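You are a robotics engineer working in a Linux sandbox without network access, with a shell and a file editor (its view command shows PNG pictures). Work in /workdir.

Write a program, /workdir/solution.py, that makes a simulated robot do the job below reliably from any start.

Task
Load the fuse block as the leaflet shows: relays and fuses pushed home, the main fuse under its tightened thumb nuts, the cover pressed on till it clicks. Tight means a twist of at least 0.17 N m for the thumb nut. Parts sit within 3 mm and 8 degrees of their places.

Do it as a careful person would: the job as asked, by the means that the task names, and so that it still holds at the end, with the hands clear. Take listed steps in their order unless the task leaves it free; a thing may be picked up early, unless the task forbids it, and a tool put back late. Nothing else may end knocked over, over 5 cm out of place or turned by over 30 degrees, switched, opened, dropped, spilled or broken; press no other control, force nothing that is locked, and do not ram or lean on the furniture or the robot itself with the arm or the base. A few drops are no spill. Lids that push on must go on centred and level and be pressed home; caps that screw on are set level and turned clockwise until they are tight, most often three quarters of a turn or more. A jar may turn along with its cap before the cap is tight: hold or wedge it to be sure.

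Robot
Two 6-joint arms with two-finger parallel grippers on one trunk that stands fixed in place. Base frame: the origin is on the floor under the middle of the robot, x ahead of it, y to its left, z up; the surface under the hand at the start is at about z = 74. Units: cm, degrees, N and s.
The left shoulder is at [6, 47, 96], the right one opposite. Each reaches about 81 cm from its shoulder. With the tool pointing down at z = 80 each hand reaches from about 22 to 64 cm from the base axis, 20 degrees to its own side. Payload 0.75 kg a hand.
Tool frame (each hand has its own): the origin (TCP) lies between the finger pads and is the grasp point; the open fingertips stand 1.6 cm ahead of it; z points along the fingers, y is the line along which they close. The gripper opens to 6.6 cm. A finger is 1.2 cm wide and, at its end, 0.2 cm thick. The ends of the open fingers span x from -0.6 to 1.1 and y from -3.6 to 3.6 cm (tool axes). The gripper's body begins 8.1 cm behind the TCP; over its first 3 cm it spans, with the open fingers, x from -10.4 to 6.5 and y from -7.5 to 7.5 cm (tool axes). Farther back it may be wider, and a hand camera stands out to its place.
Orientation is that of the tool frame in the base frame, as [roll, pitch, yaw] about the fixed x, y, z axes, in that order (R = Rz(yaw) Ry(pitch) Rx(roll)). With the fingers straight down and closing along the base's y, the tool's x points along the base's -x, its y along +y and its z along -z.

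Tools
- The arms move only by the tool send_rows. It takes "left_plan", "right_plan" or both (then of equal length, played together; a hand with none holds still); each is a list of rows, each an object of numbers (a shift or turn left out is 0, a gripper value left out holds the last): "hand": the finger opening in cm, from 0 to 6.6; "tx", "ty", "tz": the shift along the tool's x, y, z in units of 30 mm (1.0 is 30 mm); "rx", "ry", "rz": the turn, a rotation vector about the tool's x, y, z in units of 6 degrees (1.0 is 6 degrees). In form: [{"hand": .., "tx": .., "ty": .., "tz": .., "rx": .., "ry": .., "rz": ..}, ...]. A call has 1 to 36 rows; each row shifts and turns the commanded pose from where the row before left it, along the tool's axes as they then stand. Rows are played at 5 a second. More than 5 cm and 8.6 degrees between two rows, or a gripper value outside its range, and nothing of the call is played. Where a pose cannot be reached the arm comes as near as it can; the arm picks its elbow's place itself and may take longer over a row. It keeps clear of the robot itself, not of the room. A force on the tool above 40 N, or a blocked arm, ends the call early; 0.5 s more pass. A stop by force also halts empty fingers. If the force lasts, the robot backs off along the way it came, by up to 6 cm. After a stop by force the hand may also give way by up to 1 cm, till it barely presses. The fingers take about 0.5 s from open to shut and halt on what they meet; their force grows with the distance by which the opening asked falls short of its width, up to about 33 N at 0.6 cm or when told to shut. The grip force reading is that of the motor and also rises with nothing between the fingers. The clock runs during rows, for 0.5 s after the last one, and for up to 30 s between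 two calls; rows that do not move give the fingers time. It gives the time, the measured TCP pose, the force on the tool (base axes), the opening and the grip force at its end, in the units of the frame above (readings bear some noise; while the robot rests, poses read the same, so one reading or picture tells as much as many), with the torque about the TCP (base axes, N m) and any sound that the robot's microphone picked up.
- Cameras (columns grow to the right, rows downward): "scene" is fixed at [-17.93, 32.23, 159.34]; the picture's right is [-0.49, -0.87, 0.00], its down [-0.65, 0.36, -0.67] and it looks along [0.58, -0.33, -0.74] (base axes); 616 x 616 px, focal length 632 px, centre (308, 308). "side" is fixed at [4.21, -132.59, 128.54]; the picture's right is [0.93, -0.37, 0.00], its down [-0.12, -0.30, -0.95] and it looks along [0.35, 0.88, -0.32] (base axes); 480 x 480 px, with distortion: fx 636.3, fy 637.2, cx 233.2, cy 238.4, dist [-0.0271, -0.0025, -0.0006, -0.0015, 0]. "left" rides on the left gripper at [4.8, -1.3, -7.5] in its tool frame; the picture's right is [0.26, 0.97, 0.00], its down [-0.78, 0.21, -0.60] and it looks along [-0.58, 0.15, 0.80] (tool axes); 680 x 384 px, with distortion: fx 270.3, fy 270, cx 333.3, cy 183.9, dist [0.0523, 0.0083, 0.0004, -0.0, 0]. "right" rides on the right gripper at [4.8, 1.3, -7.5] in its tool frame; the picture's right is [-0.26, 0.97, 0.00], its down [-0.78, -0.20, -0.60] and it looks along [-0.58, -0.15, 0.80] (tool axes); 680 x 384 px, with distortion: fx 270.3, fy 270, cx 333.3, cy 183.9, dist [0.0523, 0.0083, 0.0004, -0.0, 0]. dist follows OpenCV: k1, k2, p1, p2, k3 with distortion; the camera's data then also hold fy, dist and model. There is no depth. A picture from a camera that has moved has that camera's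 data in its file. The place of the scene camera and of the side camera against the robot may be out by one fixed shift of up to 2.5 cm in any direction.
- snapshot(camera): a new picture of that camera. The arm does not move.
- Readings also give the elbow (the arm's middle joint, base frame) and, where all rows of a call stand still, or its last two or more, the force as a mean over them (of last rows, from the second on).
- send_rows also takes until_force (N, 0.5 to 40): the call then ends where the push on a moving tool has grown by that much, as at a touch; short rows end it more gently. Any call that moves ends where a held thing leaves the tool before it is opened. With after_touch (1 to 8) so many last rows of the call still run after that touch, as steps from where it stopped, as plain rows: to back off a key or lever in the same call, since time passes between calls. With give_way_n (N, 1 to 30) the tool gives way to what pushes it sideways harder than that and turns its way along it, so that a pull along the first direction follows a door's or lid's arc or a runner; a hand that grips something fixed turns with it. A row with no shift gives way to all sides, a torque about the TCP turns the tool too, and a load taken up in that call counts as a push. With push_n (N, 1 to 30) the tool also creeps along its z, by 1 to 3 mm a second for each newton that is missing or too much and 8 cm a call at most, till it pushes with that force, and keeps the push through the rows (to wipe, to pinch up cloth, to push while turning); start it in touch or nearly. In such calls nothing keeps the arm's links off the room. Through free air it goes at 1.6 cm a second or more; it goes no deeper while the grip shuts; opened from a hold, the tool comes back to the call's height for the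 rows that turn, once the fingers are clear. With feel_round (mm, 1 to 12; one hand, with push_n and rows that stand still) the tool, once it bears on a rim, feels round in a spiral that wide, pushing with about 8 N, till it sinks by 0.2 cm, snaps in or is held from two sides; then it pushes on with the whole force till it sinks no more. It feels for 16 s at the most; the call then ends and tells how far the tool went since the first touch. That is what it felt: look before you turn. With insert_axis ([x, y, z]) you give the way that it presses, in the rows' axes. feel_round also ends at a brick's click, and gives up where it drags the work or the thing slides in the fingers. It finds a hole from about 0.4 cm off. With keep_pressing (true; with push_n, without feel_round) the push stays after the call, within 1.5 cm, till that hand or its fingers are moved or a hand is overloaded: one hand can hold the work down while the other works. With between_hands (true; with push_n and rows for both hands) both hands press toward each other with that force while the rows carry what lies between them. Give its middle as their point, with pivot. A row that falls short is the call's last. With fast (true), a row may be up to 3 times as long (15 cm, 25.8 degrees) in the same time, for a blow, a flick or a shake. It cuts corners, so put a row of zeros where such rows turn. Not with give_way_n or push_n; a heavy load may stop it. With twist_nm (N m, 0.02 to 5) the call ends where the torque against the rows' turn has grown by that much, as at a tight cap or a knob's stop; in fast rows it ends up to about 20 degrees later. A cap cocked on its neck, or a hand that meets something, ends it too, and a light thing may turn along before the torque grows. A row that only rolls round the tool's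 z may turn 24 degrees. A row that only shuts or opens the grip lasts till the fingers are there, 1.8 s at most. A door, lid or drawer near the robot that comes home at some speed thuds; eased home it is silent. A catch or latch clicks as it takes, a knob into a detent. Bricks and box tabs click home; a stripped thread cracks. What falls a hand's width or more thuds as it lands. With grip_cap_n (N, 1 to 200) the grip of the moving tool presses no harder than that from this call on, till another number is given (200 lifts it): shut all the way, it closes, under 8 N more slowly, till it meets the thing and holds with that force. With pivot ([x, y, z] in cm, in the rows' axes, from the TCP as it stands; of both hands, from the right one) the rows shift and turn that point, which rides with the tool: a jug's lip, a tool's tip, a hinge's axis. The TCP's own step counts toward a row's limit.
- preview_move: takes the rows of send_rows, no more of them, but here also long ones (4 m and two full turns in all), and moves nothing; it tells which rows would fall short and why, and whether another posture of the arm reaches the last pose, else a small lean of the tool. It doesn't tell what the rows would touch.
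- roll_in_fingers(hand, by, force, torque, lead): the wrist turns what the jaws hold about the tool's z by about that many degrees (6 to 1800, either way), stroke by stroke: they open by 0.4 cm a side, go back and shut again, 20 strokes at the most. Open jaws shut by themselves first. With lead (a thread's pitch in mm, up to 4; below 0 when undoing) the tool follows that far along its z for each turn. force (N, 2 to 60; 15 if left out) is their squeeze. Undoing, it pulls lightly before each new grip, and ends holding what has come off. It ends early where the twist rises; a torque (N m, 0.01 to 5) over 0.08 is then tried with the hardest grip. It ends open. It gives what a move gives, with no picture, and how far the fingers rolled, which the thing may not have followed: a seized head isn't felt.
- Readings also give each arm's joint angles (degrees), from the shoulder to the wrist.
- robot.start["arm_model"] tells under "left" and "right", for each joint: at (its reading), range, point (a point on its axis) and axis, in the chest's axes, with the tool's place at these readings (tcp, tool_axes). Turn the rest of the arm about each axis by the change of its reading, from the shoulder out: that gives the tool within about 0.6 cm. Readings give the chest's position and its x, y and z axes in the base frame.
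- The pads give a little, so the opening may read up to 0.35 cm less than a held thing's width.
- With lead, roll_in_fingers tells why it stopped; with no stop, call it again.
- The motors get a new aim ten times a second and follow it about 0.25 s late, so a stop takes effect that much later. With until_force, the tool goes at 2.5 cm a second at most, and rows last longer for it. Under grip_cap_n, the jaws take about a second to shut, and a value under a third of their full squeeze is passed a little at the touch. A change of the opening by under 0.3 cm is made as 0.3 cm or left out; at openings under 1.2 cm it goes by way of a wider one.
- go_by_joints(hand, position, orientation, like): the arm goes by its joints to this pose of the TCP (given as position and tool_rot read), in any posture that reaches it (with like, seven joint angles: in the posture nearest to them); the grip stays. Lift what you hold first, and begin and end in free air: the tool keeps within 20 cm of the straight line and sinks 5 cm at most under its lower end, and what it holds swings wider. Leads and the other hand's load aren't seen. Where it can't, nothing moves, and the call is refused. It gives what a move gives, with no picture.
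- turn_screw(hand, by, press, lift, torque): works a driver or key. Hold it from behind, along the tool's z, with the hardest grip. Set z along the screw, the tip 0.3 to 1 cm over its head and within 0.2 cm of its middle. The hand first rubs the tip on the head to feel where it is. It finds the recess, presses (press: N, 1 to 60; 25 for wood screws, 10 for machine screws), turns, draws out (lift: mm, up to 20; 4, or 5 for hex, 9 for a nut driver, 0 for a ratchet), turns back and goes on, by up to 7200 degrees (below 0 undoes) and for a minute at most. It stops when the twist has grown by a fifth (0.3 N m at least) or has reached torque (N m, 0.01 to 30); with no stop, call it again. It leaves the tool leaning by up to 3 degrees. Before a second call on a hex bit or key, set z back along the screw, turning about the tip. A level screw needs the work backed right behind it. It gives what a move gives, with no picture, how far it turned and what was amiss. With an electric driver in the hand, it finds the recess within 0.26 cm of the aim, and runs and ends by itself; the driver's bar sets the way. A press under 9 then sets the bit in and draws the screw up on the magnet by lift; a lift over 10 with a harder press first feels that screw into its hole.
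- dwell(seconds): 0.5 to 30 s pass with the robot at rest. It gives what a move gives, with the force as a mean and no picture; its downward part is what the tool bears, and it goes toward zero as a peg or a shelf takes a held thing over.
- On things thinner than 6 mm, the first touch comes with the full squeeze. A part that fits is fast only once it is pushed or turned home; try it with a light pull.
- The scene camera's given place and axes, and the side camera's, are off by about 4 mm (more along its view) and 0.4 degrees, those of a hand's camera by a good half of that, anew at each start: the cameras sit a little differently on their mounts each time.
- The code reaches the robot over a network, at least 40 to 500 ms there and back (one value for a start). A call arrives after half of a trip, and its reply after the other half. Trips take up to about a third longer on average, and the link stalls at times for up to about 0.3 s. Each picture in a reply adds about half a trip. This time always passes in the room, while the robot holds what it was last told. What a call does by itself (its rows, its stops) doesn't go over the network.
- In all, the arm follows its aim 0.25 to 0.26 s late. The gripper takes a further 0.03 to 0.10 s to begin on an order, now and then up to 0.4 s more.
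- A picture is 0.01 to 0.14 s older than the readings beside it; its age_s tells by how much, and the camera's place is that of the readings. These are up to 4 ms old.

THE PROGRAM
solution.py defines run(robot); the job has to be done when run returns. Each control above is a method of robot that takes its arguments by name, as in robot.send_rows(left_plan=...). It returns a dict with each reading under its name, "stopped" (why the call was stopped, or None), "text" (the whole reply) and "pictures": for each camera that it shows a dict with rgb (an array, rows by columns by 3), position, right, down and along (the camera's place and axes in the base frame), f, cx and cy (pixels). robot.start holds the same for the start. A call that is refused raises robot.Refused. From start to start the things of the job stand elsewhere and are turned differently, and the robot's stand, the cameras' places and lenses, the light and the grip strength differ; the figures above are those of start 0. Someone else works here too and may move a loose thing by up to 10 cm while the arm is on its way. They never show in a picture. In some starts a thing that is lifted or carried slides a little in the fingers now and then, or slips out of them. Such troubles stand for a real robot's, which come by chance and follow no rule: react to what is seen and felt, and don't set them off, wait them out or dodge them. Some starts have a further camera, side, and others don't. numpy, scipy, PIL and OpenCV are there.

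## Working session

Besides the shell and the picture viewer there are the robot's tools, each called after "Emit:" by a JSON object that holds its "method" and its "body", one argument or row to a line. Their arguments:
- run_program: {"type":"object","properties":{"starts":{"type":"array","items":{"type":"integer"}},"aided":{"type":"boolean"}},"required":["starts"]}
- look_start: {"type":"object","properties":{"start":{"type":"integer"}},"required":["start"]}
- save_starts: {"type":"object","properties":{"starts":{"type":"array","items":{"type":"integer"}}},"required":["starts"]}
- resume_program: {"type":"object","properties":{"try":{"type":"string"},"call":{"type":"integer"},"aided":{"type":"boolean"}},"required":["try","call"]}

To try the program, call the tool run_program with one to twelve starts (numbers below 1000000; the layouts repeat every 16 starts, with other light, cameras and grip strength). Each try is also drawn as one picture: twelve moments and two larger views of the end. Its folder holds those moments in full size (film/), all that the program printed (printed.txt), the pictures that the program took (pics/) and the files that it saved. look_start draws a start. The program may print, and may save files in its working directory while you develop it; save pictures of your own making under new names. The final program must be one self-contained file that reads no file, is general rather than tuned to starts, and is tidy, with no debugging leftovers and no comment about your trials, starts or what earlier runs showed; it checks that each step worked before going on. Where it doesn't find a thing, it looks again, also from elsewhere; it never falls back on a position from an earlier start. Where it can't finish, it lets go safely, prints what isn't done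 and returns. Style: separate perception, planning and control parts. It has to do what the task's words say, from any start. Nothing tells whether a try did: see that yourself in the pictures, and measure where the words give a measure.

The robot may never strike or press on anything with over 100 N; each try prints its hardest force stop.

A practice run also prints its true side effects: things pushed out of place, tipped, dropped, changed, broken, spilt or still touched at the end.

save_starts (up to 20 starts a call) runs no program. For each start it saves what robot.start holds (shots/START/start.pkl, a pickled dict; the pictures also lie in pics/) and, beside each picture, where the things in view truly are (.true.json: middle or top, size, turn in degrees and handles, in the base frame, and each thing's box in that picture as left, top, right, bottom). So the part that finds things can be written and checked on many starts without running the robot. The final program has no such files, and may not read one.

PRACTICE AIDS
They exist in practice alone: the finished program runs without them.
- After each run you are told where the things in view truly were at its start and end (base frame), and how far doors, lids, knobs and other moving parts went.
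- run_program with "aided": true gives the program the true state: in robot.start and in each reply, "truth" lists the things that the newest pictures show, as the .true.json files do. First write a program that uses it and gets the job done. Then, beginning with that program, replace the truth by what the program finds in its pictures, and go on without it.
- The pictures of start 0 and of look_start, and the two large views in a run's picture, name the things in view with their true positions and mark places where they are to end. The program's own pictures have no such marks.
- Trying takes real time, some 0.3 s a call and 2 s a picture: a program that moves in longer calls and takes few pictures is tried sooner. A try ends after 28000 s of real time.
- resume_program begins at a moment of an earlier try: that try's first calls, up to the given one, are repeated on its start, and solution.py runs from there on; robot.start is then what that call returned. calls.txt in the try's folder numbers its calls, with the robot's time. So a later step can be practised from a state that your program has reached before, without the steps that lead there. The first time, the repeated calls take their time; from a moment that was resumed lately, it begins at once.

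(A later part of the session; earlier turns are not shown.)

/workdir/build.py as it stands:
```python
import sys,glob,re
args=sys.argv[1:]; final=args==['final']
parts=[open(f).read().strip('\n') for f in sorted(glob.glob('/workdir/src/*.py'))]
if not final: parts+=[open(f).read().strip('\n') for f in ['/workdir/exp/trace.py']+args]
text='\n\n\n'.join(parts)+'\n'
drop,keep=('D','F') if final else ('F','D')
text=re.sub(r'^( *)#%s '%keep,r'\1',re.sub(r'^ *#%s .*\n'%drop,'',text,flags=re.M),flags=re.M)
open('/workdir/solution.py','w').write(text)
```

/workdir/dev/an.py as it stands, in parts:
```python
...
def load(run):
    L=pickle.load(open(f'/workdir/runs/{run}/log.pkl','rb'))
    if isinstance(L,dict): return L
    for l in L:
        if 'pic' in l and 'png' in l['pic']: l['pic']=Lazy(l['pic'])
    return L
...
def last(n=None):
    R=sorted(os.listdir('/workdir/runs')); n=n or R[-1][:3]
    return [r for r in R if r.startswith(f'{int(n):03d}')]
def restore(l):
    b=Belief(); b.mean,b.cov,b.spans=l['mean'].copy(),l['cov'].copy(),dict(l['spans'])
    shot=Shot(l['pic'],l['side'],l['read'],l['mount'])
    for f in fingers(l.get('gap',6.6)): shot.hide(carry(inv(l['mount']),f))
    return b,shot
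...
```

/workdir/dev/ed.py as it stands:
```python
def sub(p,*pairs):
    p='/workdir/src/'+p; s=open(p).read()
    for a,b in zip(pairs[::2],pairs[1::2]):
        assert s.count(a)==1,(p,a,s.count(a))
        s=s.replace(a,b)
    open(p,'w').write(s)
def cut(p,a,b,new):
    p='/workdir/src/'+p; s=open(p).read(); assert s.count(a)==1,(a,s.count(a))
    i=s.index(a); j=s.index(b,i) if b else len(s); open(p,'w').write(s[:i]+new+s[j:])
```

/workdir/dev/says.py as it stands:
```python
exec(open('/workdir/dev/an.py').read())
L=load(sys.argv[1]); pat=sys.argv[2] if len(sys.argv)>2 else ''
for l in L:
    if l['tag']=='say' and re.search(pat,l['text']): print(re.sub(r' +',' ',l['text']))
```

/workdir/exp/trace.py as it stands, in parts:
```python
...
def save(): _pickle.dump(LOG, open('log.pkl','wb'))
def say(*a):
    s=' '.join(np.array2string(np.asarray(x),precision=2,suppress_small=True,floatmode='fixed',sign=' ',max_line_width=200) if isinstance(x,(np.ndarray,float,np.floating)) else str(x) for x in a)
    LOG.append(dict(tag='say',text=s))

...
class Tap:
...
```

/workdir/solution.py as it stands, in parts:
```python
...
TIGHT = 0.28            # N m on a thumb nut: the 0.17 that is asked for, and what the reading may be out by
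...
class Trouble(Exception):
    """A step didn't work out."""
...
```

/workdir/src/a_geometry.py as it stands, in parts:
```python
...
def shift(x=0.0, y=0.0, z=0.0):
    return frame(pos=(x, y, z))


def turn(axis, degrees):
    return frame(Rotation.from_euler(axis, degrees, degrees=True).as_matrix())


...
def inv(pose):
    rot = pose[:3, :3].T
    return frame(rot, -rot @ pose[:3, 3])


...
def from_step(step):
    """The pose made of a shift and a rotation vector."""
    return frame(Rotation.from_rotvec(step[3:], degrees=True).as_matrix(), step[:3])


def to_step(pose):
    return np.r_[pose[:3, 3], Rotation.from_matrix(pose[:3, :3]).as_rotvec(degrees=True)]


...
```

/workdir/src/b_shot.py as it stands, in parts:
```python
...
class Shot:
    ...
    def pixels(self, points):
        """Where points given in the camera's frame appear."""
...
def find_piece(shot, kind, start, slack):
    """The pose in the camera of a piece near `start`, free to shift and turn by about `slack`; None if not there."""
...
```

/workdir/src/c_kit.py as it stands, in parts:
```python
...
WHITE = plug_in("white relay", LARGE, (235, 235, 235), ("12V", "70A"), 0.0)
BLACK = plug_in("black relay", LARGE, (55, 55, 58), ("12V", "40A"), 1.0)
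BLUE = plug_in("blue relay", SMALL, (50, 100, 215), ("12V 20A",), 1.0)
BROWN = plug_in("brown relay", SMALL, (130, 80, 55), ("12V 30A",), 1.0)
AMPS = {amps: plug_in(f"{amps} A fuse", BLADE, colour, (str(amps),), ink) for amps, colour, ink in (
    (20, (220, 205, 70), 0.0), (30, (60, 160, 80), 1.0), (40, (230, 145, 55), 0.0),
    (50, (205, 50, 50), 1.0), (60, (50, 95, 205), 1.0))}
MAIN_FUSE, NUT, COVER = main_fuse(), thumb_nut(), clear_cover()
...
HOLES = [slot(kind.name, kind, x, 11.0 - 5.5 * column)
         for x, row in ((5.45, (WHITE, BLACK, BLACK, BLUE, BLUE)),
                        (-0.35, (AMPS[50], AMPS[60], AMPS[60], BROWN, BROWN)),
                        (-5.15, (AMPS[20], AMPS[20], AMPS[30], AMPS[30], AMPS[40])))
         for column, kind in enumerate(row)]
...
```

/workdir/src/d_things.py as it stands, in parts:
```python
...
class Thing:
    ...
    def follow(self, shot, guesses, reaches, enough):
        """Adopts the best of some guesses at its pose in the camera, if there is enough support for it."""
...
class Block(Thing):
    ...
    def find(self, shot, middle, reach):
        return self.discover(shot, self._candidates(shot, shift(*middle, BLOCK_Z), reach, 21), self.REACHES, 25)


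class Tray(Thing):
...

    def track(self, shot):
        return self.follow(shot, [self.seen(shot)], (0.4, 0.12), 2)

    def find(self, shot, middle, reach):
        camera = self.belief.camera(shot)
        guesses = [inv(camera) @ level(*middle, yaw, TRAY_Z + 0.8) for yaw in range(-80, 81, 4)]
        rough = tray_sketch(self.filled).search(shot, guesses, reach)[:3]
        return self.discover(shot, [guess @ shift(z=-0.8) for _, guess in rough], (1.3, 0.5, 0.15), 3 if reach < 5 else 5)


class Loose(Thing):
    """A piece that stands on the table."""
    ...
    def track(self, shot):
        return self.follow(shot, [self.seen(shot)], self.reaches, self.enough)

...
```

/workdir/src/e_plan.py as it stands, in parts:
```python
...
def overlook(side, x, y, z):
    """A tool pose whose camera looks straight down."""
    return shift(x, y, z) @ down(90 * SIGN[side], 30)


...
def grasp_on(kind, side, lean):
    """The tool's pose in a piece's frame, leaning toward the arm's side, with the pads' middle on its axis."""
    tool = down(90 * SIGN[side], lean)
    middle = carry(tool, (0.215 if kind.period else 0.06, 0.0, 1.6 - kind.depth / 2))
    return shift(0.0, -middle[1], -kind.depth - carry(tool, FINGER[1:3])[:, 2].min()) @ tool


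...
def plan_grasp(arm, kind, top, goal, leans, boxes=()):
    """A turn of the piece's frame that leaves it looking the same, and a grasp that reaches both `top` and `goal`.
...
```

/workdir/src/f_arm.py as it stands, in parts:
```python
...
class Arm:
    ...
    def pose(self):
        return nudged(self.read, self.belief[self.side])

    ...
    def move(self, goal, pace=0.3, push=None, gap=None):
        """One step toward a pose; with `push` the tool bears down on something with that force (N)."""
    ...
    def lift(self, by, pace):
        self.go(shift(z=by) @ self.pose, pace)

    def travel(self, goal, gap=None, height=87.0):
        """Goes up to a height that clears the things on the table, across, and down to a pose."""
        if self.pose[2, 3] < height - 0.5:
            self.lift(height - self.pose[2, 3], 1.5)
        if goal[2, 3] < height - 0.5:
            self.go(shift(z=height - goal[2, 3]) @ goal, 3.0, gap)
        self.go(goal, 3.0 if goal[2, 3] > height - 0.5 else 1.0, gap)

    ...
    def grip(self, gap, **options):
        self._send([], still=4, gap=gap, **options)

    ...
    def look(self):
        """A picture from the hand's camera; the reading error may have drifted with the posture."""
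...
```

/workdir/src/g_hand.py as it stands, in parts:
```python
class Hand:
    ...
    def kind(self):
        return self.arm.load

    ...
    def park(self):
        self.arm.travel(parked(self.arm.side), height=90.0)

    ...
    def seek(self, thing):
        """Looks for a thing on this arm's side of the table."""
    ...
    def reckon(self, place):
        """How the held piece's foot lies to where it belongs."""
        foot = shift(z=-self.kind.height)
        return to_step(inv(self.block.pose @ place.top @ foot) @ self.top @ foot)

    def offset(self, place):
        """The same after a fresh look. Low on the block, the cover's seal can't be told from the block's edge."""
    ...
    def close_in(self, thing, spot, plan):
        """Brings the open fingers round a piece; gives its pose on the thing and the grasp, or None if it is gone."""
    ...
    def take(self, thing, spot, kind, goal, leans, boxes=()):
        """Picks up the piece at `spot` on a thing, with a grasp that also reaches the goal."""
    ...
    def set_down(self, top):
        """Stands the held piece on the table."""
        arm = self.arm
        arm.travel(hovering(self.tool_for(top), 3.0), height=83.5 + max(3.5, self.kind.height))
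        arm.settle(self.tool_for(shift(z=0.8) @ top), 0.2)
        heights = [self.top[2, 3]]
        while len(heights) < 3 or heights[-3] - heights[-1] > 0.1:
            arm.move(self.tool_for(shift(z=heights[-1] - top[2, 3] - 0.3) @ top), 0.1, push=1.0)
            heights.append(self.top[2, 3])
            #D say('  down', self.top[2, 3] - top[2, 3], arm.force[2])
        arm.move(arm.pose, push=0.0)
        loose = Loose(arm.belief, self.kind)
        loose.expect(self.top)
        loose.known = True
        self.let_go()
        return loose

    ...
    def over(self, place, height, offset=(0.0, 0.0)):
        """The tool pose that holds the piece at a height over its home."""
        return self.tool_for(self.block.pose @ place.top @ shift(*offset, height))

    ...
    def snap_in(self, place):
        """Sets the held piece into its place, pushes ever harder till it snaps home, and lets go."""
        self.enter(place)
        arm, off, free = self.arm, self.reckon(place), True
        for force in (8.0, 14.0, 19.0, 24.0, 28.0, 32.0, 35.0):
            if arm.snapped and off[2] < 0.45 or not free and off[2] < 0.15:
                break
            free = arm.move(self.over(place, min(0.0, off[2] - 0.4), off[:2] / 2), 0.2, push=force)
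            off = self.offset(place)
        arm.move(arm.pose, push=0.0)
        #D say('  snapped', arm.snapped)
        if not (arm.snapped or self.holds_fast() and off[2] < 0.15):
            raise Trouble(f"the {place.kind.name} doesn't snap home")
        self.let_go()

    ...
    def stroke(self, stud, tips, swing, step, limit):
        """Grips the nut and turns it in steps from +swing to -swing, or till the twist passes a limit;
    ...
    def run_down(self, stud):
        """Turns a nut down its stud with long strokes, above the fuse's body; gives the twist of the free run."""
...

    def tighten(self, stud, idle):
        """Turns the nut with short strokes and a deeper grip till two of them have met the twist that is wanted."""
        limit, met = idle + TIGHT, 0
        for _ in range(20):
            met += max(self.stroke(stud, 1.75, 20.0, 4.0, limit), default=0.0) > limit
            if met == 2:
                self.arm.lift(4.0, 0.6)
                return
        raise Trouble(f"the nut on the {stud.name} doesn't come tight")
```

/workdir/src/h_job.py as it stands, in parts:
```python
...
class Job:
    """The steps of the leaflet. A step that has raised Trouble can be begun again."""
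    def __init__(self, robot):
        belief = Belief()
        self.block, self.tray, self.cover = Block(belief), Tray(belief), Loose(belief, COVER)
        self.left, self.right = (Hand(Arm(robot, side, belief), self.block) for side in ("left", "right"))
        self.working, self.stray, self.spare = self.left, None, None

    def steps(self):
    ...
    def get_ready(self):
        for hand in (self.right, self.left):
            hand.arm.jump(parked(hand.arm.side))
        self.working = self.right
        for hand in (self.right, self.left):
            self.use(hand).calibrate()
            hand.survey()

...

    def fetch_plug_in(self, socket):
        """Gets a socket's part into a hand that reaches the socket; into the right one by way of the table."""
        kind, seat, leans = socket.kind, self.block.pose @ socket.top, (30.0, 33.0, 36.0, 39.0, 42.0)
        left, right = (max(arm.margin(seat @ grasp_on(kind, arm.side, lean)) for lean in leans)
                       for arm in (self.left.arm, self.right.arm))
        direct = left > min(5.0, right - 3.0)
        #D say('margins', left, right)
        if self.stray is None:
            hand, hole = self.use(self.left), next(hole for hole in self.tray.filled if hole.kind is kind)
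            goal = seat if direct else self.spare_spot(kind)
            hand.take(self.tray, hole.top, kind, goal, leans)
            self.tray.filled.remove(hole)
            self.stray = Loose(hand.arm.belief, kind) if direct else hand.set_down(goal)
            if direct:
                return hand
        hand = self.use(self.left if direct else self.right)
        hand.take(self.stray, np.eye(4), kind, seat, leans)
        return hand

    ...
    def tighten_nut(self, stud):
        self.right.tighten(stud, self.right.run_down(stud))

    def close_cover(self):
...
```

```bash
cd /workdir && python3 dev/says.py 036_start64 | grep -B32 -m1 STOP | cut -c1-110; python3 dev/says.py 036_start64 | grep -A22 -m1 STOP | tail -8 | cut -c1-110; echo ======;  python3 dev/says.py 036_start72 | grep -B18 -m1 STOP | cut -c1-110
```

```text
 down 0.23 4.00
 down 0.08 8.70
 down 0.09 9.60
 down 0.09 6.30
take black relay gap 2.68 off [ 0.00 0.05 0.17 -0.04 0.65 0.20] lean 30.00
 bring [-0.35 -0.06 2.40 -0.56 0.57 0.10] F 3.50 
 line_up [-0.02 -0.03 1.90 0.06 0.08 -0.13] F 3.00 
 line_up [ 0.12 0.01 1.58 0.05 -0.16 -0.30] F 2.70 
 rub [ 0.00 0.00] [ 0.02 -0.04 0.79 0.05 0.01 -0.19] 7.20
 enter [ 0.04 -0.04 0.68 0.15 0.09 -0.23] F 10.10 
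 snap_in [ 0.04 -0.03 0.47 0.34 0.24 -0.25] F 18.70 
 snap_in [ 0.04 -0.02 0.06 0.22 0.34 -0.22] F 22.20 heard: snap
 snapped True
 inspect K3 [ 0.03 -0.03 0.06 -0.00 0.00 -0.24]
CHECKPOINT 18 167 309.80
PLUG K4
margins 21.00 8.12
take blue relay gap 1.46 off [-0.16 -0.01 0.09 0.01 0.27 -0.20] lean 30.00
 unseen in hand
 unseen in hand
 bring [ 0.15 -0.13 2.74 0.02 0.33 0.11] F 4.30 
 line_up [ 0.30 -0.04 2.03 -0.34 0.16 0.95] F 9.90 
 unseen in hand
 line_up [ 0.27 -0.04 1.56 -0.07 -0.66 0.14] F 4.30 
 rub [ 0.00 0.00] [ 0.23 -0.03 1.42 -0.55 -0.29 0.26] 17.10
 rub [-0.28 0.00] [ 0.21 -0.04 1.41 -0.56 -0.64 0.26] 16.80
 rub [ 0.23 0.16] [ 0.20 -0.03 1.40 -0.46 -0.47 0.16] 16.30
 rub [-0.09 -0.27] [ 0.21 -0.04 1.39 -0.46 -0.47 0.26] 17.00
 rub [-0.09 0.27] [ 0.05 0.02 1.41 -0.70 -1.18 -0.03] -0.10
 rub [ 0.23 -0.16] [ 0.11 0.02 1.39 -0.37 -0.48 0.06] 14.30
 pull 0.02 -12.00
 snap_in [ 0.12 0.02 0.88 -0.45 -0.02 0.08] F 28.70 heard: snap
 STOP stopped in row 7 (left hand): the force on the tool passed its limit at 40 N (th
 snap_in [ 0.09 -0.02 0.75 -1.27 0.43 0.14] F 1.30 stop 
 snapped True
 inspect K4 [ 0.01 -0.00 0.01 -0.00 0.00 -0.49]
CHECKPOINT 17 223 414.40
PLUG K5
margins 18.06 13.98
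take brown relay gap 1.43 off [-0.08 -0.05 0.11 0.33 -0.02 -0.59] lean 30.00
 bring [ 0.29 -0.09 2.80 0.07 -0.07 0.20] F 5.10 
======
 inspect 50 A [ 0.01 0.01 0.04 -0.00 0.00 -0.50]
CHECKPOINT 8 556 746.80
PLUG 30 A
margins 24.37 28.25
take 30 A fuse gap 0.78 off [-0.06 -0.00 -0.04 0.22 0.12 -0.54] lean 30.00
 bring [ 0.30 0.26 2.78 0.52 0.22 -0.22] F 5.00 
 line_up [ 0.15 0.09 1.91 0.14 0.29 -0.00] F 5.90 
 line_up [ 0.10 0.07 1.52 0.16 -0.26 -0.13] F 1.30 
 rub [ 0.00 0.00] [ 0.16 -0.08 1.19 -0.44 -0.35 -0.07] 12.00
 rub [-0.28 0.00] [ 0.09 -0.08 1.18 -0.64 -0.87 0.04] -0.20
 rub [ 0.23 0.16] [ 0.11 -0.05 1.17 -0.44 -0.35 0.03] 7.10
 rub [-0.09 -0.27] [ 0.11 -0.07 1.15 -0.44 -0.35 -0.07] 7.40
 rub [-0.09 0.27] [-0.04 -0.03 1.17 -1.05 -0.88 -0.45] -4.30
 rub [ 0.23 -0.16] [ 0.07 -0.09 1.09 -0.55 -0.53 -0.16] 7.60
 enter [ 0.17 -0.22 1.00 -0.51 -0.36 -0.11] F 12.50 
 pull 0.05 -12.00
 snap_in [ 0.14 -0.23 0.79 -1.08 -0.28 -0.04] F 24.70 
 snap_in [ 0.13 -0.21 0.71 -0.79 -0.04 0.03] F 27.30 
 STOP stopped in row 6 (left hand): the force on the tool passed its limit at 40 N (thTraceback (most recent call last):
  File "/workdir/dev/says.py", line 4, in <module>
    if l['tag']=='say' and re.search(pat,l['text']): print(re.sub(r' +',' ',l['text']))
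                                                     ~~~~~^^^^^^^^^^^^^^^^^^^^^^^^^^^^^
BrokenPipeError: [Errno 32] Broken pipe
Traceback (most recent call last):
  File "/workdir/dev/says.py", line 4, in <module>
    if l['tag']=='say' and re.search(pat,l['text']): print(re.sub(r' +',' ',l['text']))
                                                     ~~~~~^^^^^^^^^^^^^^^^^^^^^^^^^^^^^
BrokenPipeError: [Errno 32] Broken pipe
```

```bash
cd /workdir && cat > /tmp/q.py <<'E'
exec(open('/workdir/dev/an.py').read())
KINDS={k.name:k for k in [WHITE,BLACK,BLUE,BROWN,*AMPS.values(),MAIN_FUSE,NUT,COVER]}
for r in last(36)+last(32)+last(34):
    L=load(r); cur=None; out=[]
    for i,l in enumerate(L):
        if l['tag']=='say' and l['text'].startswith('take'): cur=l['text'].split(' gap')[0][5:]
        if l['tag']=='say' and 'unseen in hand' in l['text']: out.append(cur+':'+next(x for x in L[i::-1] if x['tag']=='look')['where'][-3])
    if out: print(r,out)
E
python3 /tmp/q.py
cat > exp/d2.py <<'E'
def run(robot):
    robot = Tap(robot); job = Job(robot)
    try:
        job.get_ready(); hand = job.left; arm = hand.arm
        for k, hole in enumerate(HOLES):
            def plan(top): return (hole.kind, *plan_grasp(arm, hole.kind, top, top, (30., 36.)))
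            if not job.tray.known: hand.seek(job.tray)
            if not hand.close_in(job.tray, hole.top, plan): say('lost'); job.tray.known = False; continue
            arm.grip(0.0); z = arm.pose[2, 3]; p = arm.pose[:2, 3]
            arm.lift((1.8, 2.5, 3.5)[k % 3], 0.4)
            say('drop', hole.name, arm.pose[2, 3] - z, arm.pose[:2, 3] - p)
            arm.grip(hole.kind.width + 1.6); arm.lift(4.0, 1.0)
        arm.travel(overlook('left', *job.tray.pose[:2, 3] + (0, 5), 96.0), arm.OPEN); arm.look()
        hand.park()
    finally: save()
E
python3 build.py exp/d2.py
```

```text
036_start64 ['blue relay:fetch_plug_in', 'blue relay:bring', 'blue relay:line_up', 'blue relay:snap_in', 'blue relay:snap_in', 'blue relay:snap_in', 'blue relay:snap_in', 'blue relay:snap_in']
032_start32 ['main fuse:fetch']
032_start37 ['40 A fuse:bring', '40 A fuse:line_up', '40 A fuse:line_up', '40 A fuse:enter', 'main fuse:fetch']
032_start41 ['40 A fuse:fetch_plug_in', '40 A fuse:bring', '40 A fuse:line_up', '40 A fuse:line_up', '40 A fuse:enter', '40 A fuse:press']
034_start63 ['main fuse:fetch']
```

Emit:
{"method": "run_program", "body": {
  "starts": [64,70]
}}

```text
start 64: the program ran to its end; ended at 388 s after 211 calls; force stops 0; side effects: none; picture: runs/037_start64/film.png
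truly, at the start (base frame, cm): main fuse middle [53.6, -22.5, 74.7], turned -109.0 degrees; large relay middle [47.0, 34.6, 76.5], turned 91.0 degrees; large relay middle [47.0, 40.1, 76.5], turned 91.0 degrees; large relay middle [47.1, 29.1, 76.5], turned 91.0 degrees; small relay middle [47.1, 23.6, 76.5], turned 91.0 degrees; small relay middle [41.4, 18.1, 76.5], turned 91.0 degrees; small relay middle [41.3, 23.6, 76.5], turned 91.0 degrees; small relay middle [47.2, 18.1, 76.5], turned 91.0 degrees; maxi fuse middle [36.5, 29.0, 76.2], turned 91.0 degrees; maxi fuse middle [41.2, 34.6, 76.2], turned 91.0 degrees; maxi fuse middle [36.4, 40.0, 76.2], turned 91.0 degrees; maxi fuse middle [36.6, 18.0, 76.2], turned 91.0 degrees; maxi fuse middle [36.4, 34.5, 76.2], turned 91.0 degrees; maxi fuse middle [41.2, 40.1, 76.2], turned 91.0 degrees; maxi fuse middle [36.5, 23.5, 76.2], turned 91.0 degrees; maxi fuse middle [41.3, 29.1, 76.2], turned 91.0 degrees
truly, at the end (base frame, cm): main fuse middle [53.6, -22.5, 74.7], turned -109.0 degrees; large relay middle [47.2, 34.5, 76.5], turned 91.0 degrees; large relay middle [47.4, 40.2, 76.5], turned 87.0 degrees; large relay middle [47.3, 29.2, 76.5], turned 80.0 degrees; small relay middle [46.3, 25.6, 76.9], turned -175.0 degrees; small relay middle [41.5, 18.0, 76.5], turned 91.0 degrees; small relay middle [41.5, 24.7, 76.9], turned 178.0 degrees; small relay middle [47.2, 18.0, 76.5], turned 91.0 degrees; maxi fuse middle [36.5, 29.0, 76.2], turned 90.0 degrees; maxi fuse middle [41.3, 34.5, 76.2], turned 91.0 degrees; maxi fuse middle [36.3, 40.1, 76.2], turned 90.0 degrees; maxi fuse middle [36.6, 18.0, 76.2], turned 91.0 degrees; maxi fuse middle [29.9, 34.7, 74.4], turned -60.0 degrees; maxi fuse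 middle [41.2, 40.1, 76.2], turned 90.0 degrees; maxi fuse middle [36.5, 23.8, 77.3], turned 176.0 degrees; maxi fuse middle [41.2, 29.0, 76.2], turned 91.0 degrees

start 70: the program ran to its end; ended at 311 s after 208 calls; force stops 0; side effects: none; picture: runs/037_start70/film.png
truly, at the start (base frame, cm): main fuse middle [31.5, -12.6, 74.7], turned -75.0 degrees; large relay middle [49.3, 31.1, 76.5], turned 69.0 degrees; large relay middle [51.2, 36.3, 76.5], turned 69.0 degrees; large relay middle [47.3, 26.0, 76.5], turned 69.0 degrees; small relay middle [45.3, 20.9, 76.5], turned 69.0 degrees; small relay middle [37.9, 17.8, 76.5], turned 69.0 degrees; small relay middle [39.9, 23.0, 76.5], turned 69.0 degrees; small relay middle [43.3, 15.7, 76.5], turned 69.0 degrees; maxi fuse middle [37.4, 29.8, 76.2], turned 69.0 degrees; maxi fuse middle [43.8, 33.2, 76.2], turned 69.0 degrees; maxi fuse middle [41.3, 40.1, 76.2], turned 69.0 degrees; maxi fuse middle [33.4, 19.6, 76.2], turned 69.0 degrees; maxi fuse middle [39.4, 35.0, 76.2], turned 69.0 degrees; maxi fuse middle [45.8, 38.4, 76.2], turned 69.0 degrees; maxi fuse middle [35.4, 24.7, 76.2], turned 69.0 degrees; maxi fuse middle [41.9, 28.1, 76.2], turned 69.0 degrees
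truly, at the end (base frame, cm): main fuse middle [31.5, -12.6, 74.7], turned -75.0 degrees; large relay middle [49.4, 31.2, 76.5], turned 70.0 degrees; large relay middle [51.5, 36.1, 76.5], turned 69.0 degrees; large relay middle [48.4, 27.1, 77.2], turned 167.0 degrees; small relay middle [45.8, 21.6, 77.0], turned 95.0 degrees; small relay middle [38.8, 18.3, 77.0], turned 48.0 degrees; small relay middle [40.2, 22.7, 76.5], turned 70.0 degrees; small relay middle [43.8, 15.9, 76.5], turned 74.0 degrees; maxi fuse middle [37.5, 29.5, 76.2], turned 70.0 degrees; maxi fuse middle [44.1, 33.1, 76.2], turned 70.0 degrees; maxi fuse middle [41.3, 39.9, 76.2], turned 70.0 degrees; maxi fuse middle [33.8, 19.3, 76.2], turned 70.0 degrees; maxi fuse middle [39.4, 34.7, 76.2], turned 70.0 degrees; maxi fuse middle [45.9, 38.2, 76.2], turned 70.0 degrees; maxi fuse middle [35.8, 24.5, 76.2], turned 70.0 degrees; maxi fuse middle [41.7, 25.8, 77.3], turned -12.0 degrees
```

```bash
cd /workdir && python3 dev/says.py 037_start64 'drop|lost'; python3 dev/says.py 037_start70 'drop|lost'; cat > /tmp/q.py <<'E'
exec(open('/workdir/dev/an.py').read())
ims=[]
for r in last(37):
    l=[l for l in load(r) if l['tag']=='look'][-1]; ims.append(cv2.resize(l['pic']['rgb'][:300,100:560],None,fx=2.4,fy=2.4,interpolation=cv2.INTER_CUBIC))
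cv2.imwrite('/tmp/a.png',np.vstack(ims)[...,::-1])
E
python3 /tmp/q.py
```

```text
drop white relay 1.89 [ 0.25 0.09]
drop black relay 2.56 [ 0.10 -0.04]
drop black relay 3.54 [ 0.06 0.02]
drop blue relay 1.98 [ 0.29 -0.09]
drop blue relay 2.53 [-0.04 -0.01]
drop 50 A fuse 3.67 [ 0.09 0.11]
drop 60 A fuse 1.91 [ 0.03 -0.02]
drop 60 A fuse 2.75 [ 0.09 -0.03]
drop brown relay 3.83 [ 0.03 -0.04]
drop brown relay 1.86 [ 0.05 0.00]
drop 20 A fuse 2.76 [ 0.05 0.01]
drop 20 A fuse 3.72 [ 0.06 -0.12]
drop 30 A fuse 2.06 [ 0.14 0.01]
drop 30 A fuse 2.84 [ 0.14 -0.07]
lost
drop white relay 1.92 [ 0.20 0.04]
drop black relay 2.60 [ 0.12 -0.03]
drop black relay 3.64 [ 0.08 -0.10]
drop blue relay 1.94 [ 0.09 -0.09]
drop blue relay 2.59 [ 0.09 -0.09]
lost
drop 60 A fuse 2.02 [ 0.15 0.01]
drop 60 A fuse 2.57 [ 0.10 -0.11]
lost
drop brown relay 1.98 [ 0.05 -0.13]
drop 20 A fuse 2.77 [ 0.24 0.08]
drop 20 A fuse 3.71 [ 0.13 -0.05]
drop 30 A fuse 2.00 [ 0.06 -0.05]
drop 30 A fuse 2.92 [ 0.14 -0.15]
lost
```

View /tmp/a.png

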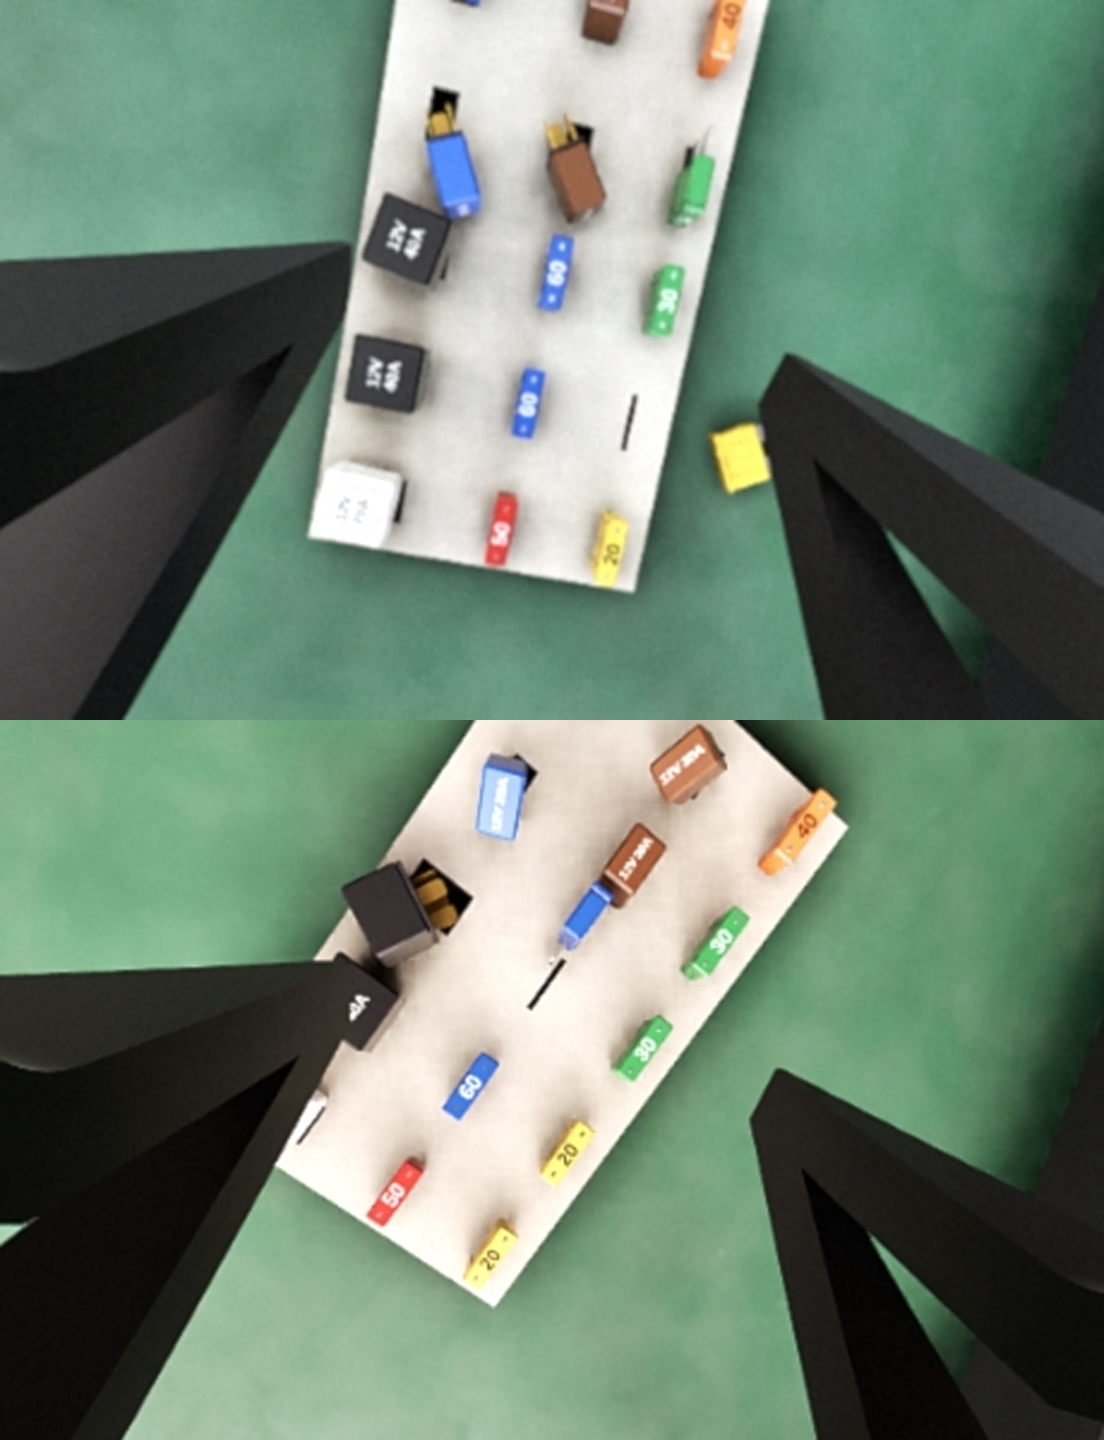

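```bash
cd /workdir && cat > /tmp/q.py <<'E'
exec(open('/workdir/dev/an.py').read())
KINDS={k.name:k for k in [WHITE,BLACK,BLUE,BROWN,*AMPS.values(),MAIN_FUSE,NUT,COVER]}
ims=[]
for r in ('036_start64','032_start37','032_start41','032_start32','034_start63'):
    L=load(r); cur=None; n=0
    for i,l in enumerate(L):
        if l['tag']=='say' and l['text'].startswith('take'):
            cur=KINDS[l['text'].split(' gap')[0][5:]]; f=[float(x) for x in re.findall(r'-?\d+\.\d+',l['text'])]; n=0
        if l['tag']=='say' and 'unseen in hand' in l['text']:
            n+=1
            if n>2: continue
            k=next(x for x in L[i::-1] if x['tag']=='look'); b,shot=restore(k)
            held=inv(grasp_on(cur,k['side'],f[-1]))@from_step(np.array(f[1:7])*(0,1,1,1,0,0))
            res=[]
            for slid in (0,0.5,1.0):
                seen=find_piece(shot,cur,inv(k['mount'])@held@shift(z=-slid),np.array((0.1,0.15,0.15,0.4,0.5,1.5)))
                res.append(None if seen is None else to_step(inv(held)@k['mount']@seen)[:3])
            print(r,cur.name,res)
            c=shot.pixels((inv(k['mount'])@held)[:3,3]).astype(int)
            im=np.pad(k['pic']['rgb'],((80,80),(80,80),(0,0)))[c[1]+20:c[1]+140,c[0]+20:c[0]+140]
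            ims.append(cv2.resize(im,None,fx=2.5,fy=2.5,interpolation=cv2.INTER_CUBIC))
while len(ims)%5: ims.append(0*ims[0])
cv2.imwrite('/tmp/a.png',np.vstack([np.hstack(ims[i:i+5]) for i in range(0,len(ims),5)])[...,::-1])
E
python3 /tmp/q.py
```

```text
036_start64 blue relay [None, array([ 0.04, -0.01, -0.94]), array([ 0.02, -0.01, -1.10])]
036_start64 blue relay [None, array([ 0.04, -0.01, -0.94]), array([ 0.02, -0.01, -1.10])]
032_start37 40 A fuse [array([ 0.03,  0.00, -0.08]), array([-0.02, -0.01, -0.49]), array([-0.08, -0.01, -0.91])]
032_start37 40 A fuse [array([ 0.03,  0.00, -0.08]), array([-0.02, -0.00, -0.49]), array([-0.08, -0.01, -0.91])]
032_start37 main fuse [None, array([-0.02, -0.15, -0.24]), array([-0.06, -0.33, -0.54])]
032_start41 40 A fuse [array([ 0.02, -0.00, -0.04]), array([-0.04, -0.02, -0.43]), array([-0.10, -0.03, -0.89])]
032_start41 40 A fuse [array([ 0.01, -0.00, -0.04]), array([-0.04, -0.02, -0.44]), array([-0.10, -0.03, -0.89])]
032_start32 main fuse [None, None, None]
034_start63 main fuse [None, None, None]
```

View /tmp/a.png

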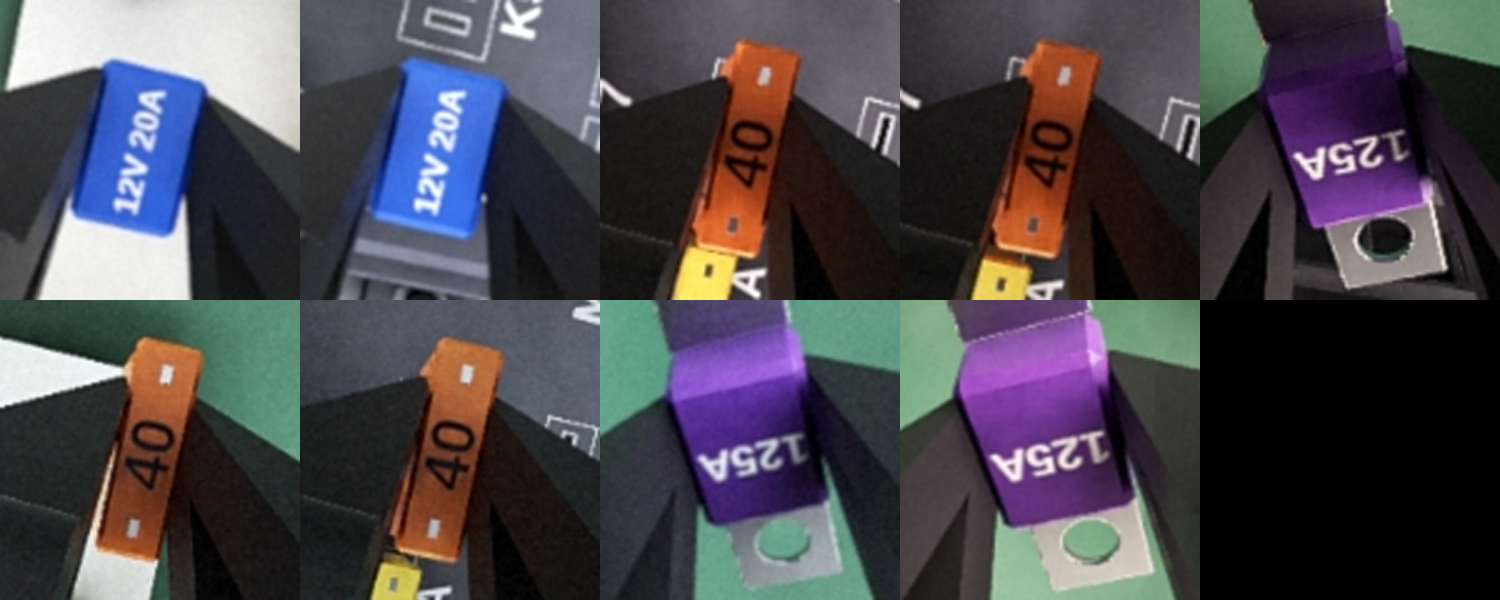

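```bash
cd /workdir && cat > /tmp/q.py <<'E'
exec(open('/workdir/dev/an.py').read())
Z=[];F=[]
for r in last(36)+last(34)+last(32):
    L=[re.sub(' +',' ',l['text']) for l in load(r) if l['tag']=='say']; out=[]; cur=''
    for i,t in enumerate(L):
        if t.startswith('take'): cur=t.split(' gap')[0][5:]; rubs=0; pulls=0
        if ' rub ' in t: rubs+=1
        if ' pull ' in t: pulls+=1
        if 'heard: snap' in t and cur!='cover':
            f=re.findall(r'-?\d+\.\d+',t); z=float(f[2]); Z.append(z); F.append(rubs)
            if z>0.22 or z<-0.25 or pulls: out.append(f'{cur} z{z} r{rubs} p{pulls}')
    if out: print(r,out)
print(len(Z),np.percentile(Z,[1,10,50,90,99]),np.bincount(F))
E
python3 /tmp/q.py
```

```text
036_start64 ['blue relay z0.88 r6 p1', '50 A fuse z-0.02 r7 p1']
036_start72 ['30 A fuse z-0.14 r6 p1']
036_start74 ['brown relay z-0.03 r2 p1']
036_start75 ['40 A fuse z-0.05 r3 p1']
034_start53 ['white relay z0.02 r2 p1']
034_start59 ['30 A fuse z-0.04 r2 p1']
034_start63 ['20 A fuse z-0.05 r4 p1']
032_start35 ['20 A fuse z-0.21 r2 p1']
032_start37 ['40 A fuse z0.27 r3 p0', '20 A fuse z0.27 r1 p0']
032_start38 ['40 A fuse z-0.06 r3 p1']
032_start41 ['50 A fuse z-0.05 r4 p1']
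032_start46 ['40 A fuse z-0.1 r2 p1', '50 A fuse z0.02 r2 p1']
508 [-0.17 -0.08  0.00  0.06  0.16] [   0  428   40   23    5    1   10    1]
```

```bash
cd /workdir && cp -r src old/v10 && cat > /tmp/e.py <<'E'
exec(open('/workdir/dev/ed.py').read())
cut('g_hand.py','        arm, off, free = self.arm, self.reckon(place), True','        arm.move(arm.pose, push=0.0)\n        #D say(\'  snapped\'','''        arm, off, sunk, stopped = self.arm, self.reckon(place), np.inf, False
        for force in (8.0, 14.0, 19.0, 24.0, 28.0, 32.0, 35.0):
            if arm.snapped and (off[2] < 0.45 or sunk < 0.1) or stopped and off[2] < 0.15:
                break
            stopped = not arm.move(self.over(place, min(0.0, off[2] - 0.4), off[:2] / 2), 0.2, push=force)
            before, off = off, self.offset(place)
            sunk = before[2] - off[2]
''')
sub('d_things.py','''    def track(self, shot):
        return self.follow(shot, [self.seen(shot)], (0.4, 0.12), 2)
''','''    def track(self, shot):
        return self.follow(shot, [self.seen(shot)], (0.4, 0.12), 2)

    def holds(self, shot, hole):
        """Whether a part stands upright in its hole, if perhaps a little askew."""
        self.track(shot)
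        return any(find_piece(shot, hole.kind, self.seen(shot) @ hole.top @ turn("z", askew), (0.3, 0.3, 0.2, 1, 1, 4))
                   is not None for askew in (0, 8, -8))
''')
sub('h_job.py','''            hand.take(self.tray, hole.top, kind, goal, leans)
            self.tray.filled.remove(hole)
            self.stray = Loose(hand.arm.belief, kind) if direct else hand.set_down(goal)
            if direct:
                return hand
''','''            self.take_from_tray(hole, goal, leans)
            if direct:
                return hand
            self.stray = hand.set_down(goal)
''','''    def fetch_plug_in(self, socket):''','''    def take_from_tray(self, hole, goal, leans):
        """Lifts a part off the tray. From then on it counts as astray, unless it slips back into its hole."""
        arm, out = self.left.arm, False
        try:
            self.left.take(self.tray, hole.top, hole.kind, goal, leans)
            out = True
        except Dropped:
            arm.grip(arm.OPEN)
            out = not self.tray.holds(arm.look(), hole)
            raise
        finally:
            if out:
                self.tray.filled.remove(hole)
                self.stray = Loose(arm.belief, hole.kind)

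    def fetch_plug_in(self, socket):''')
E
python3 /tmp/e.py; cat > /tmp/q.py <<'E'
exec(open('/workdir/dev/an.py').read())
# the tray check on the pictures of the drop experiment: next look at each hole after its drop
for r in last(37):
    L=load(r); l=[l for l in L if l['tag']=='look'][-1]
    b,shot=restore(l); m,c=b.mean.copy(),b.cov.copy(); t=Tray(b); t.find(shot,t.pose[:2,3],5.0)
    print(r,[(h.name[:5],int(t.holds(shot,h))) for h in HOLES])
# and on undisturbed hover pictures
ok=n=0
for r in last(36)[:6]:
    L=load(r); filled=list(HOLES); KINDS={h.kind.name:h.kind for h in HOLES}
    for i,l in enumerate(L):
        if l['tag']=='say' and l['text'].startswith('take'):
            ks=[x for x in L[max(0,i-40):i] if x['tag']=='look' and 'close_in' in x['where']]
            name=l['text'].split(' gap')[0][5:]
            if name not in KINDS or ks[-1]['side']!='left': continue
            h=next((h for h in filled if h.kind.name==name),None)
            if h is None: continue
            for k in ks[-3:-1]:
                b,shot=restore(k); t=Tray(b); t.filled=filled; g=t.holds(shot,h); ok+=g; n+=1
                if not g: print(r,name)
            filled=[x for x in filled if x is not h]
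print(ok,n)
E
python3 /tmp/q.py
```

```text
037_start64 [('white', 1), ('black', 1), ('black', 1), ('blue ', 0), ('blue ', 0), ('50 A ', 1), ('60 A ', 1), ('60 A ', 1), ('brown', 0), ('brown', 0), ('20 A ', 1), ('20 A ', 0), ('30 A ', 1), ('30 A ', 0), ('40 A ', 0)]
037_start70 [('white', 0), ('black', 0), ('black', 0), ('blue ', 0), ('blue ', 0), ('50 A ', 1), ('60 A ', 1), ('60 A ', 0), ('brown', 1), ('brown', 0), ('20 A ', 1), ('20 A ', 1), ('30 A ', 1), ('30 A ', 1), ('40 A ', 1)]
180 180
```

```bash
cd /workdir && cat > /tmp/e.py <<'E'
exec(open('/workdir/dev/ed.py').read())
cut('h_job.py','    def take_from_tray(self','    def fetch_plug_in(','''    def take_from_tray(self, hole, goal, leans):
        """Lifts a part off the tray. From then on it counts as astray, unless it slips back into its hole."""
        hand = self.left
        try:
            hand.take(self.tray, hole.top, hole.kind, goal, leans)
        except Dropped:
            hand.arm.grip(hole.kind.width + 1.6)
            if self.tray.holds(hand.arm.look(), hole):
                raise
        self.tray.filled.remove(hole)
        self.stray = Loose(hand.arm.belief, hole.kind)
        if not hand.kind:
            raise Trouble(f"the {hole.kind.name} has fallen beside its hole")

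''')
sub('h_job.py','''        self.right.tighten(stud, self.right.run_down(stud))
''','''        twist = self.right.tighten(stud, self.right.run_down(stud))
        print(f"The nut on the {stud.name} is tightened to {twist:.2f} N m.")
''','''        self.working, self.stray, self.spare = self.left, None, None
''','''        self.working = self.right
        self.stray = None  # the plug-in part that has left the tray and isn't in its socket yet
''','''        self.working = self.right
        for hand in (self.right, self.left):
            self.use''','''        for hand in (self.right, self.left):
            self.use''')
cut('g_hand.py','    def tighten(self, stud, idle):',None,'''    def tighten(self, stud, idle):
        """Turns the nut with short strokes and a deeper grip till two of them have met the twist that is wanted;
        gives the last one's twist."""
        met = 0
        for _ in range(20):
            twist = max(self.stroke(stud, 1.75, 20.0, 4.0, idle + TIGHT), default=0.0) - idle
            met += twist > TIGHT
            if met == 2:
                self.arm.lift(4.0, 0.6)
                return twist
        raise Trouble(f"the nut on the {stud.name} doesn't come tight")
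''')
E
python3 /tmp/e.py; python3 build.py final; python3 - <<'E'
import ast,re,collections
s=open('/workdir/solution.py').read(); t=ast.parse(s)
words=collections.Counter(re.findall(r'[A-Za-z_]\w*',s))
defs=set()
for n in ast.walk(t):
    if isinstance(n,(ast.FunctionDef,ast.ClassDef)): defs.add(n.name)
    if isinstance(n,ast.Name) and isinstance(n.ctx,ast.Store): defs.add(n.id)
    if isinstance(n,ast.Attribute) and isinstance(n.ctx,ast.Store): defs.add(n.attr)
    if isinstance(n,ast.arg): defs.add(n.arg)
print('once:',[d for d in defs if words[d]<2])
# attributes stored but never loaded
st={n.attr for n in ast.walk(t) if isinstance(n,ast.Attribute) and isinstance(n.ctx,ast.Store)}
ld={n.attr for n in ast.walk(t) if isinstance(n,ast.Attribute) and isinstance(n.ctx,ast.Load)}
print('attrs',st-ld)
for f in ast.walk(t):
    if isinstance(f,ast.FunctionDef):
        a={x.arg for x in f.args.args+f.args.kwonlyargs}|{n.id for n in ast.walk(f) if isinstance(n,ast.Name) and isinstance(n.ctx,ast.Store)}
        u={n.id for n in ast.walk(f) if isinstance(n,ast.Name) and isinstance(n.ctx,ast.Load)}
        if a-u-{'self','_'}: print(f.name,a-u-{'self','_'})
print(len(s.split('\n')),'lines; long:',[(i+1,len(l)) for i,l in enumerate(s.split('\n')) if len(l)>120])
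print(re.findall(r'.*(?:#D|#F|say\(|trace\(|open\(|pickle).*',s))
E
grep -n "#" solution.py | grep -v "====" | cut -c1-170
```

```text
once: ['__getitem__']
attrs {'force'}
faces {'reach'}
faces {'reach'}
1551 lines; long: [(467, 122), (777, 122), (799, 122)]
[]
11:# Geometry: poses are 4 x 4 matrices, lengths are in cm, angles in degrees
121:# Perception: pictures, and the faces that are looked for in them
124:# Mixes of red, green and blue that bring out one colour.
218:# Centre lines of the printed letters, in hundredths of the type size.
302:                view[::2] += 0.06  # a ripple, so that faint likenesses score low
418:# The corners of the finger on the tool's +y side, from its pad: at the tip and farther back.
444:# Perception: what the pieces look like and where the leaflet puts them
477:    width: float     # across the grip
478:    depth: float     # how far the fingers reach down its sides
479:    height: float    # as it stands on the table
480:    period: float    # the turn after which it is the same; 0 if it is round
481:    passes: tuple    # (face, reach) to look for on the table, from rough to fine
482:    close_up: tuple  # the same for the piece in the fingers or on the block
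483:    blots: tuple     # (corners, colour) as seen from afar
541:BOX_HALF = (8.5, 11.5)  # of the block and of its cover
542:TIGHT = 0.28            # N m on a thumb nut: the 0.17 that is asked for, and what the reading may be out by
554:    lip: float      # how much higher it stands if it misses the way in
555:    entered: float  # how much higher it stands at most once it has found it
572:PITCH = 3.4  # from one small socket to the next
624:# Perception: where things stand
804:# Planning
896:# Control
956:    SPRING = np.array([3.8, 3.8, 5.0, 1.2, 1.5, 1.2])    # N m per degree
957:    BAND = np.array([0.12, 0.88, 0.3, 0.12, 0.16, 0.1])  # degrees of lead that set a joint going
958:    ERROR = np.repeat([0.7, 3.0], 3)                     # how far the true pose may be from the one that is read
1045:        parts = int(abs(want[5] - before[5]) // 120) + 1  # so that the wrist rolls the way its limits allow
1107:        self.caught = False  # whether the piece is in its place far enough to hold the hand
1120:    # ---- looking
1185:    # ---- picking up and putting down
1266:    # ---- fitting
1343:    # ---- thumb nuts
1359:        except Dropped:  # the thread may have kept the nut at a pull
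1407:# The job
1419:        self.stray = None  # the plug-in part that has left the tray and isn't in its socket yet
```

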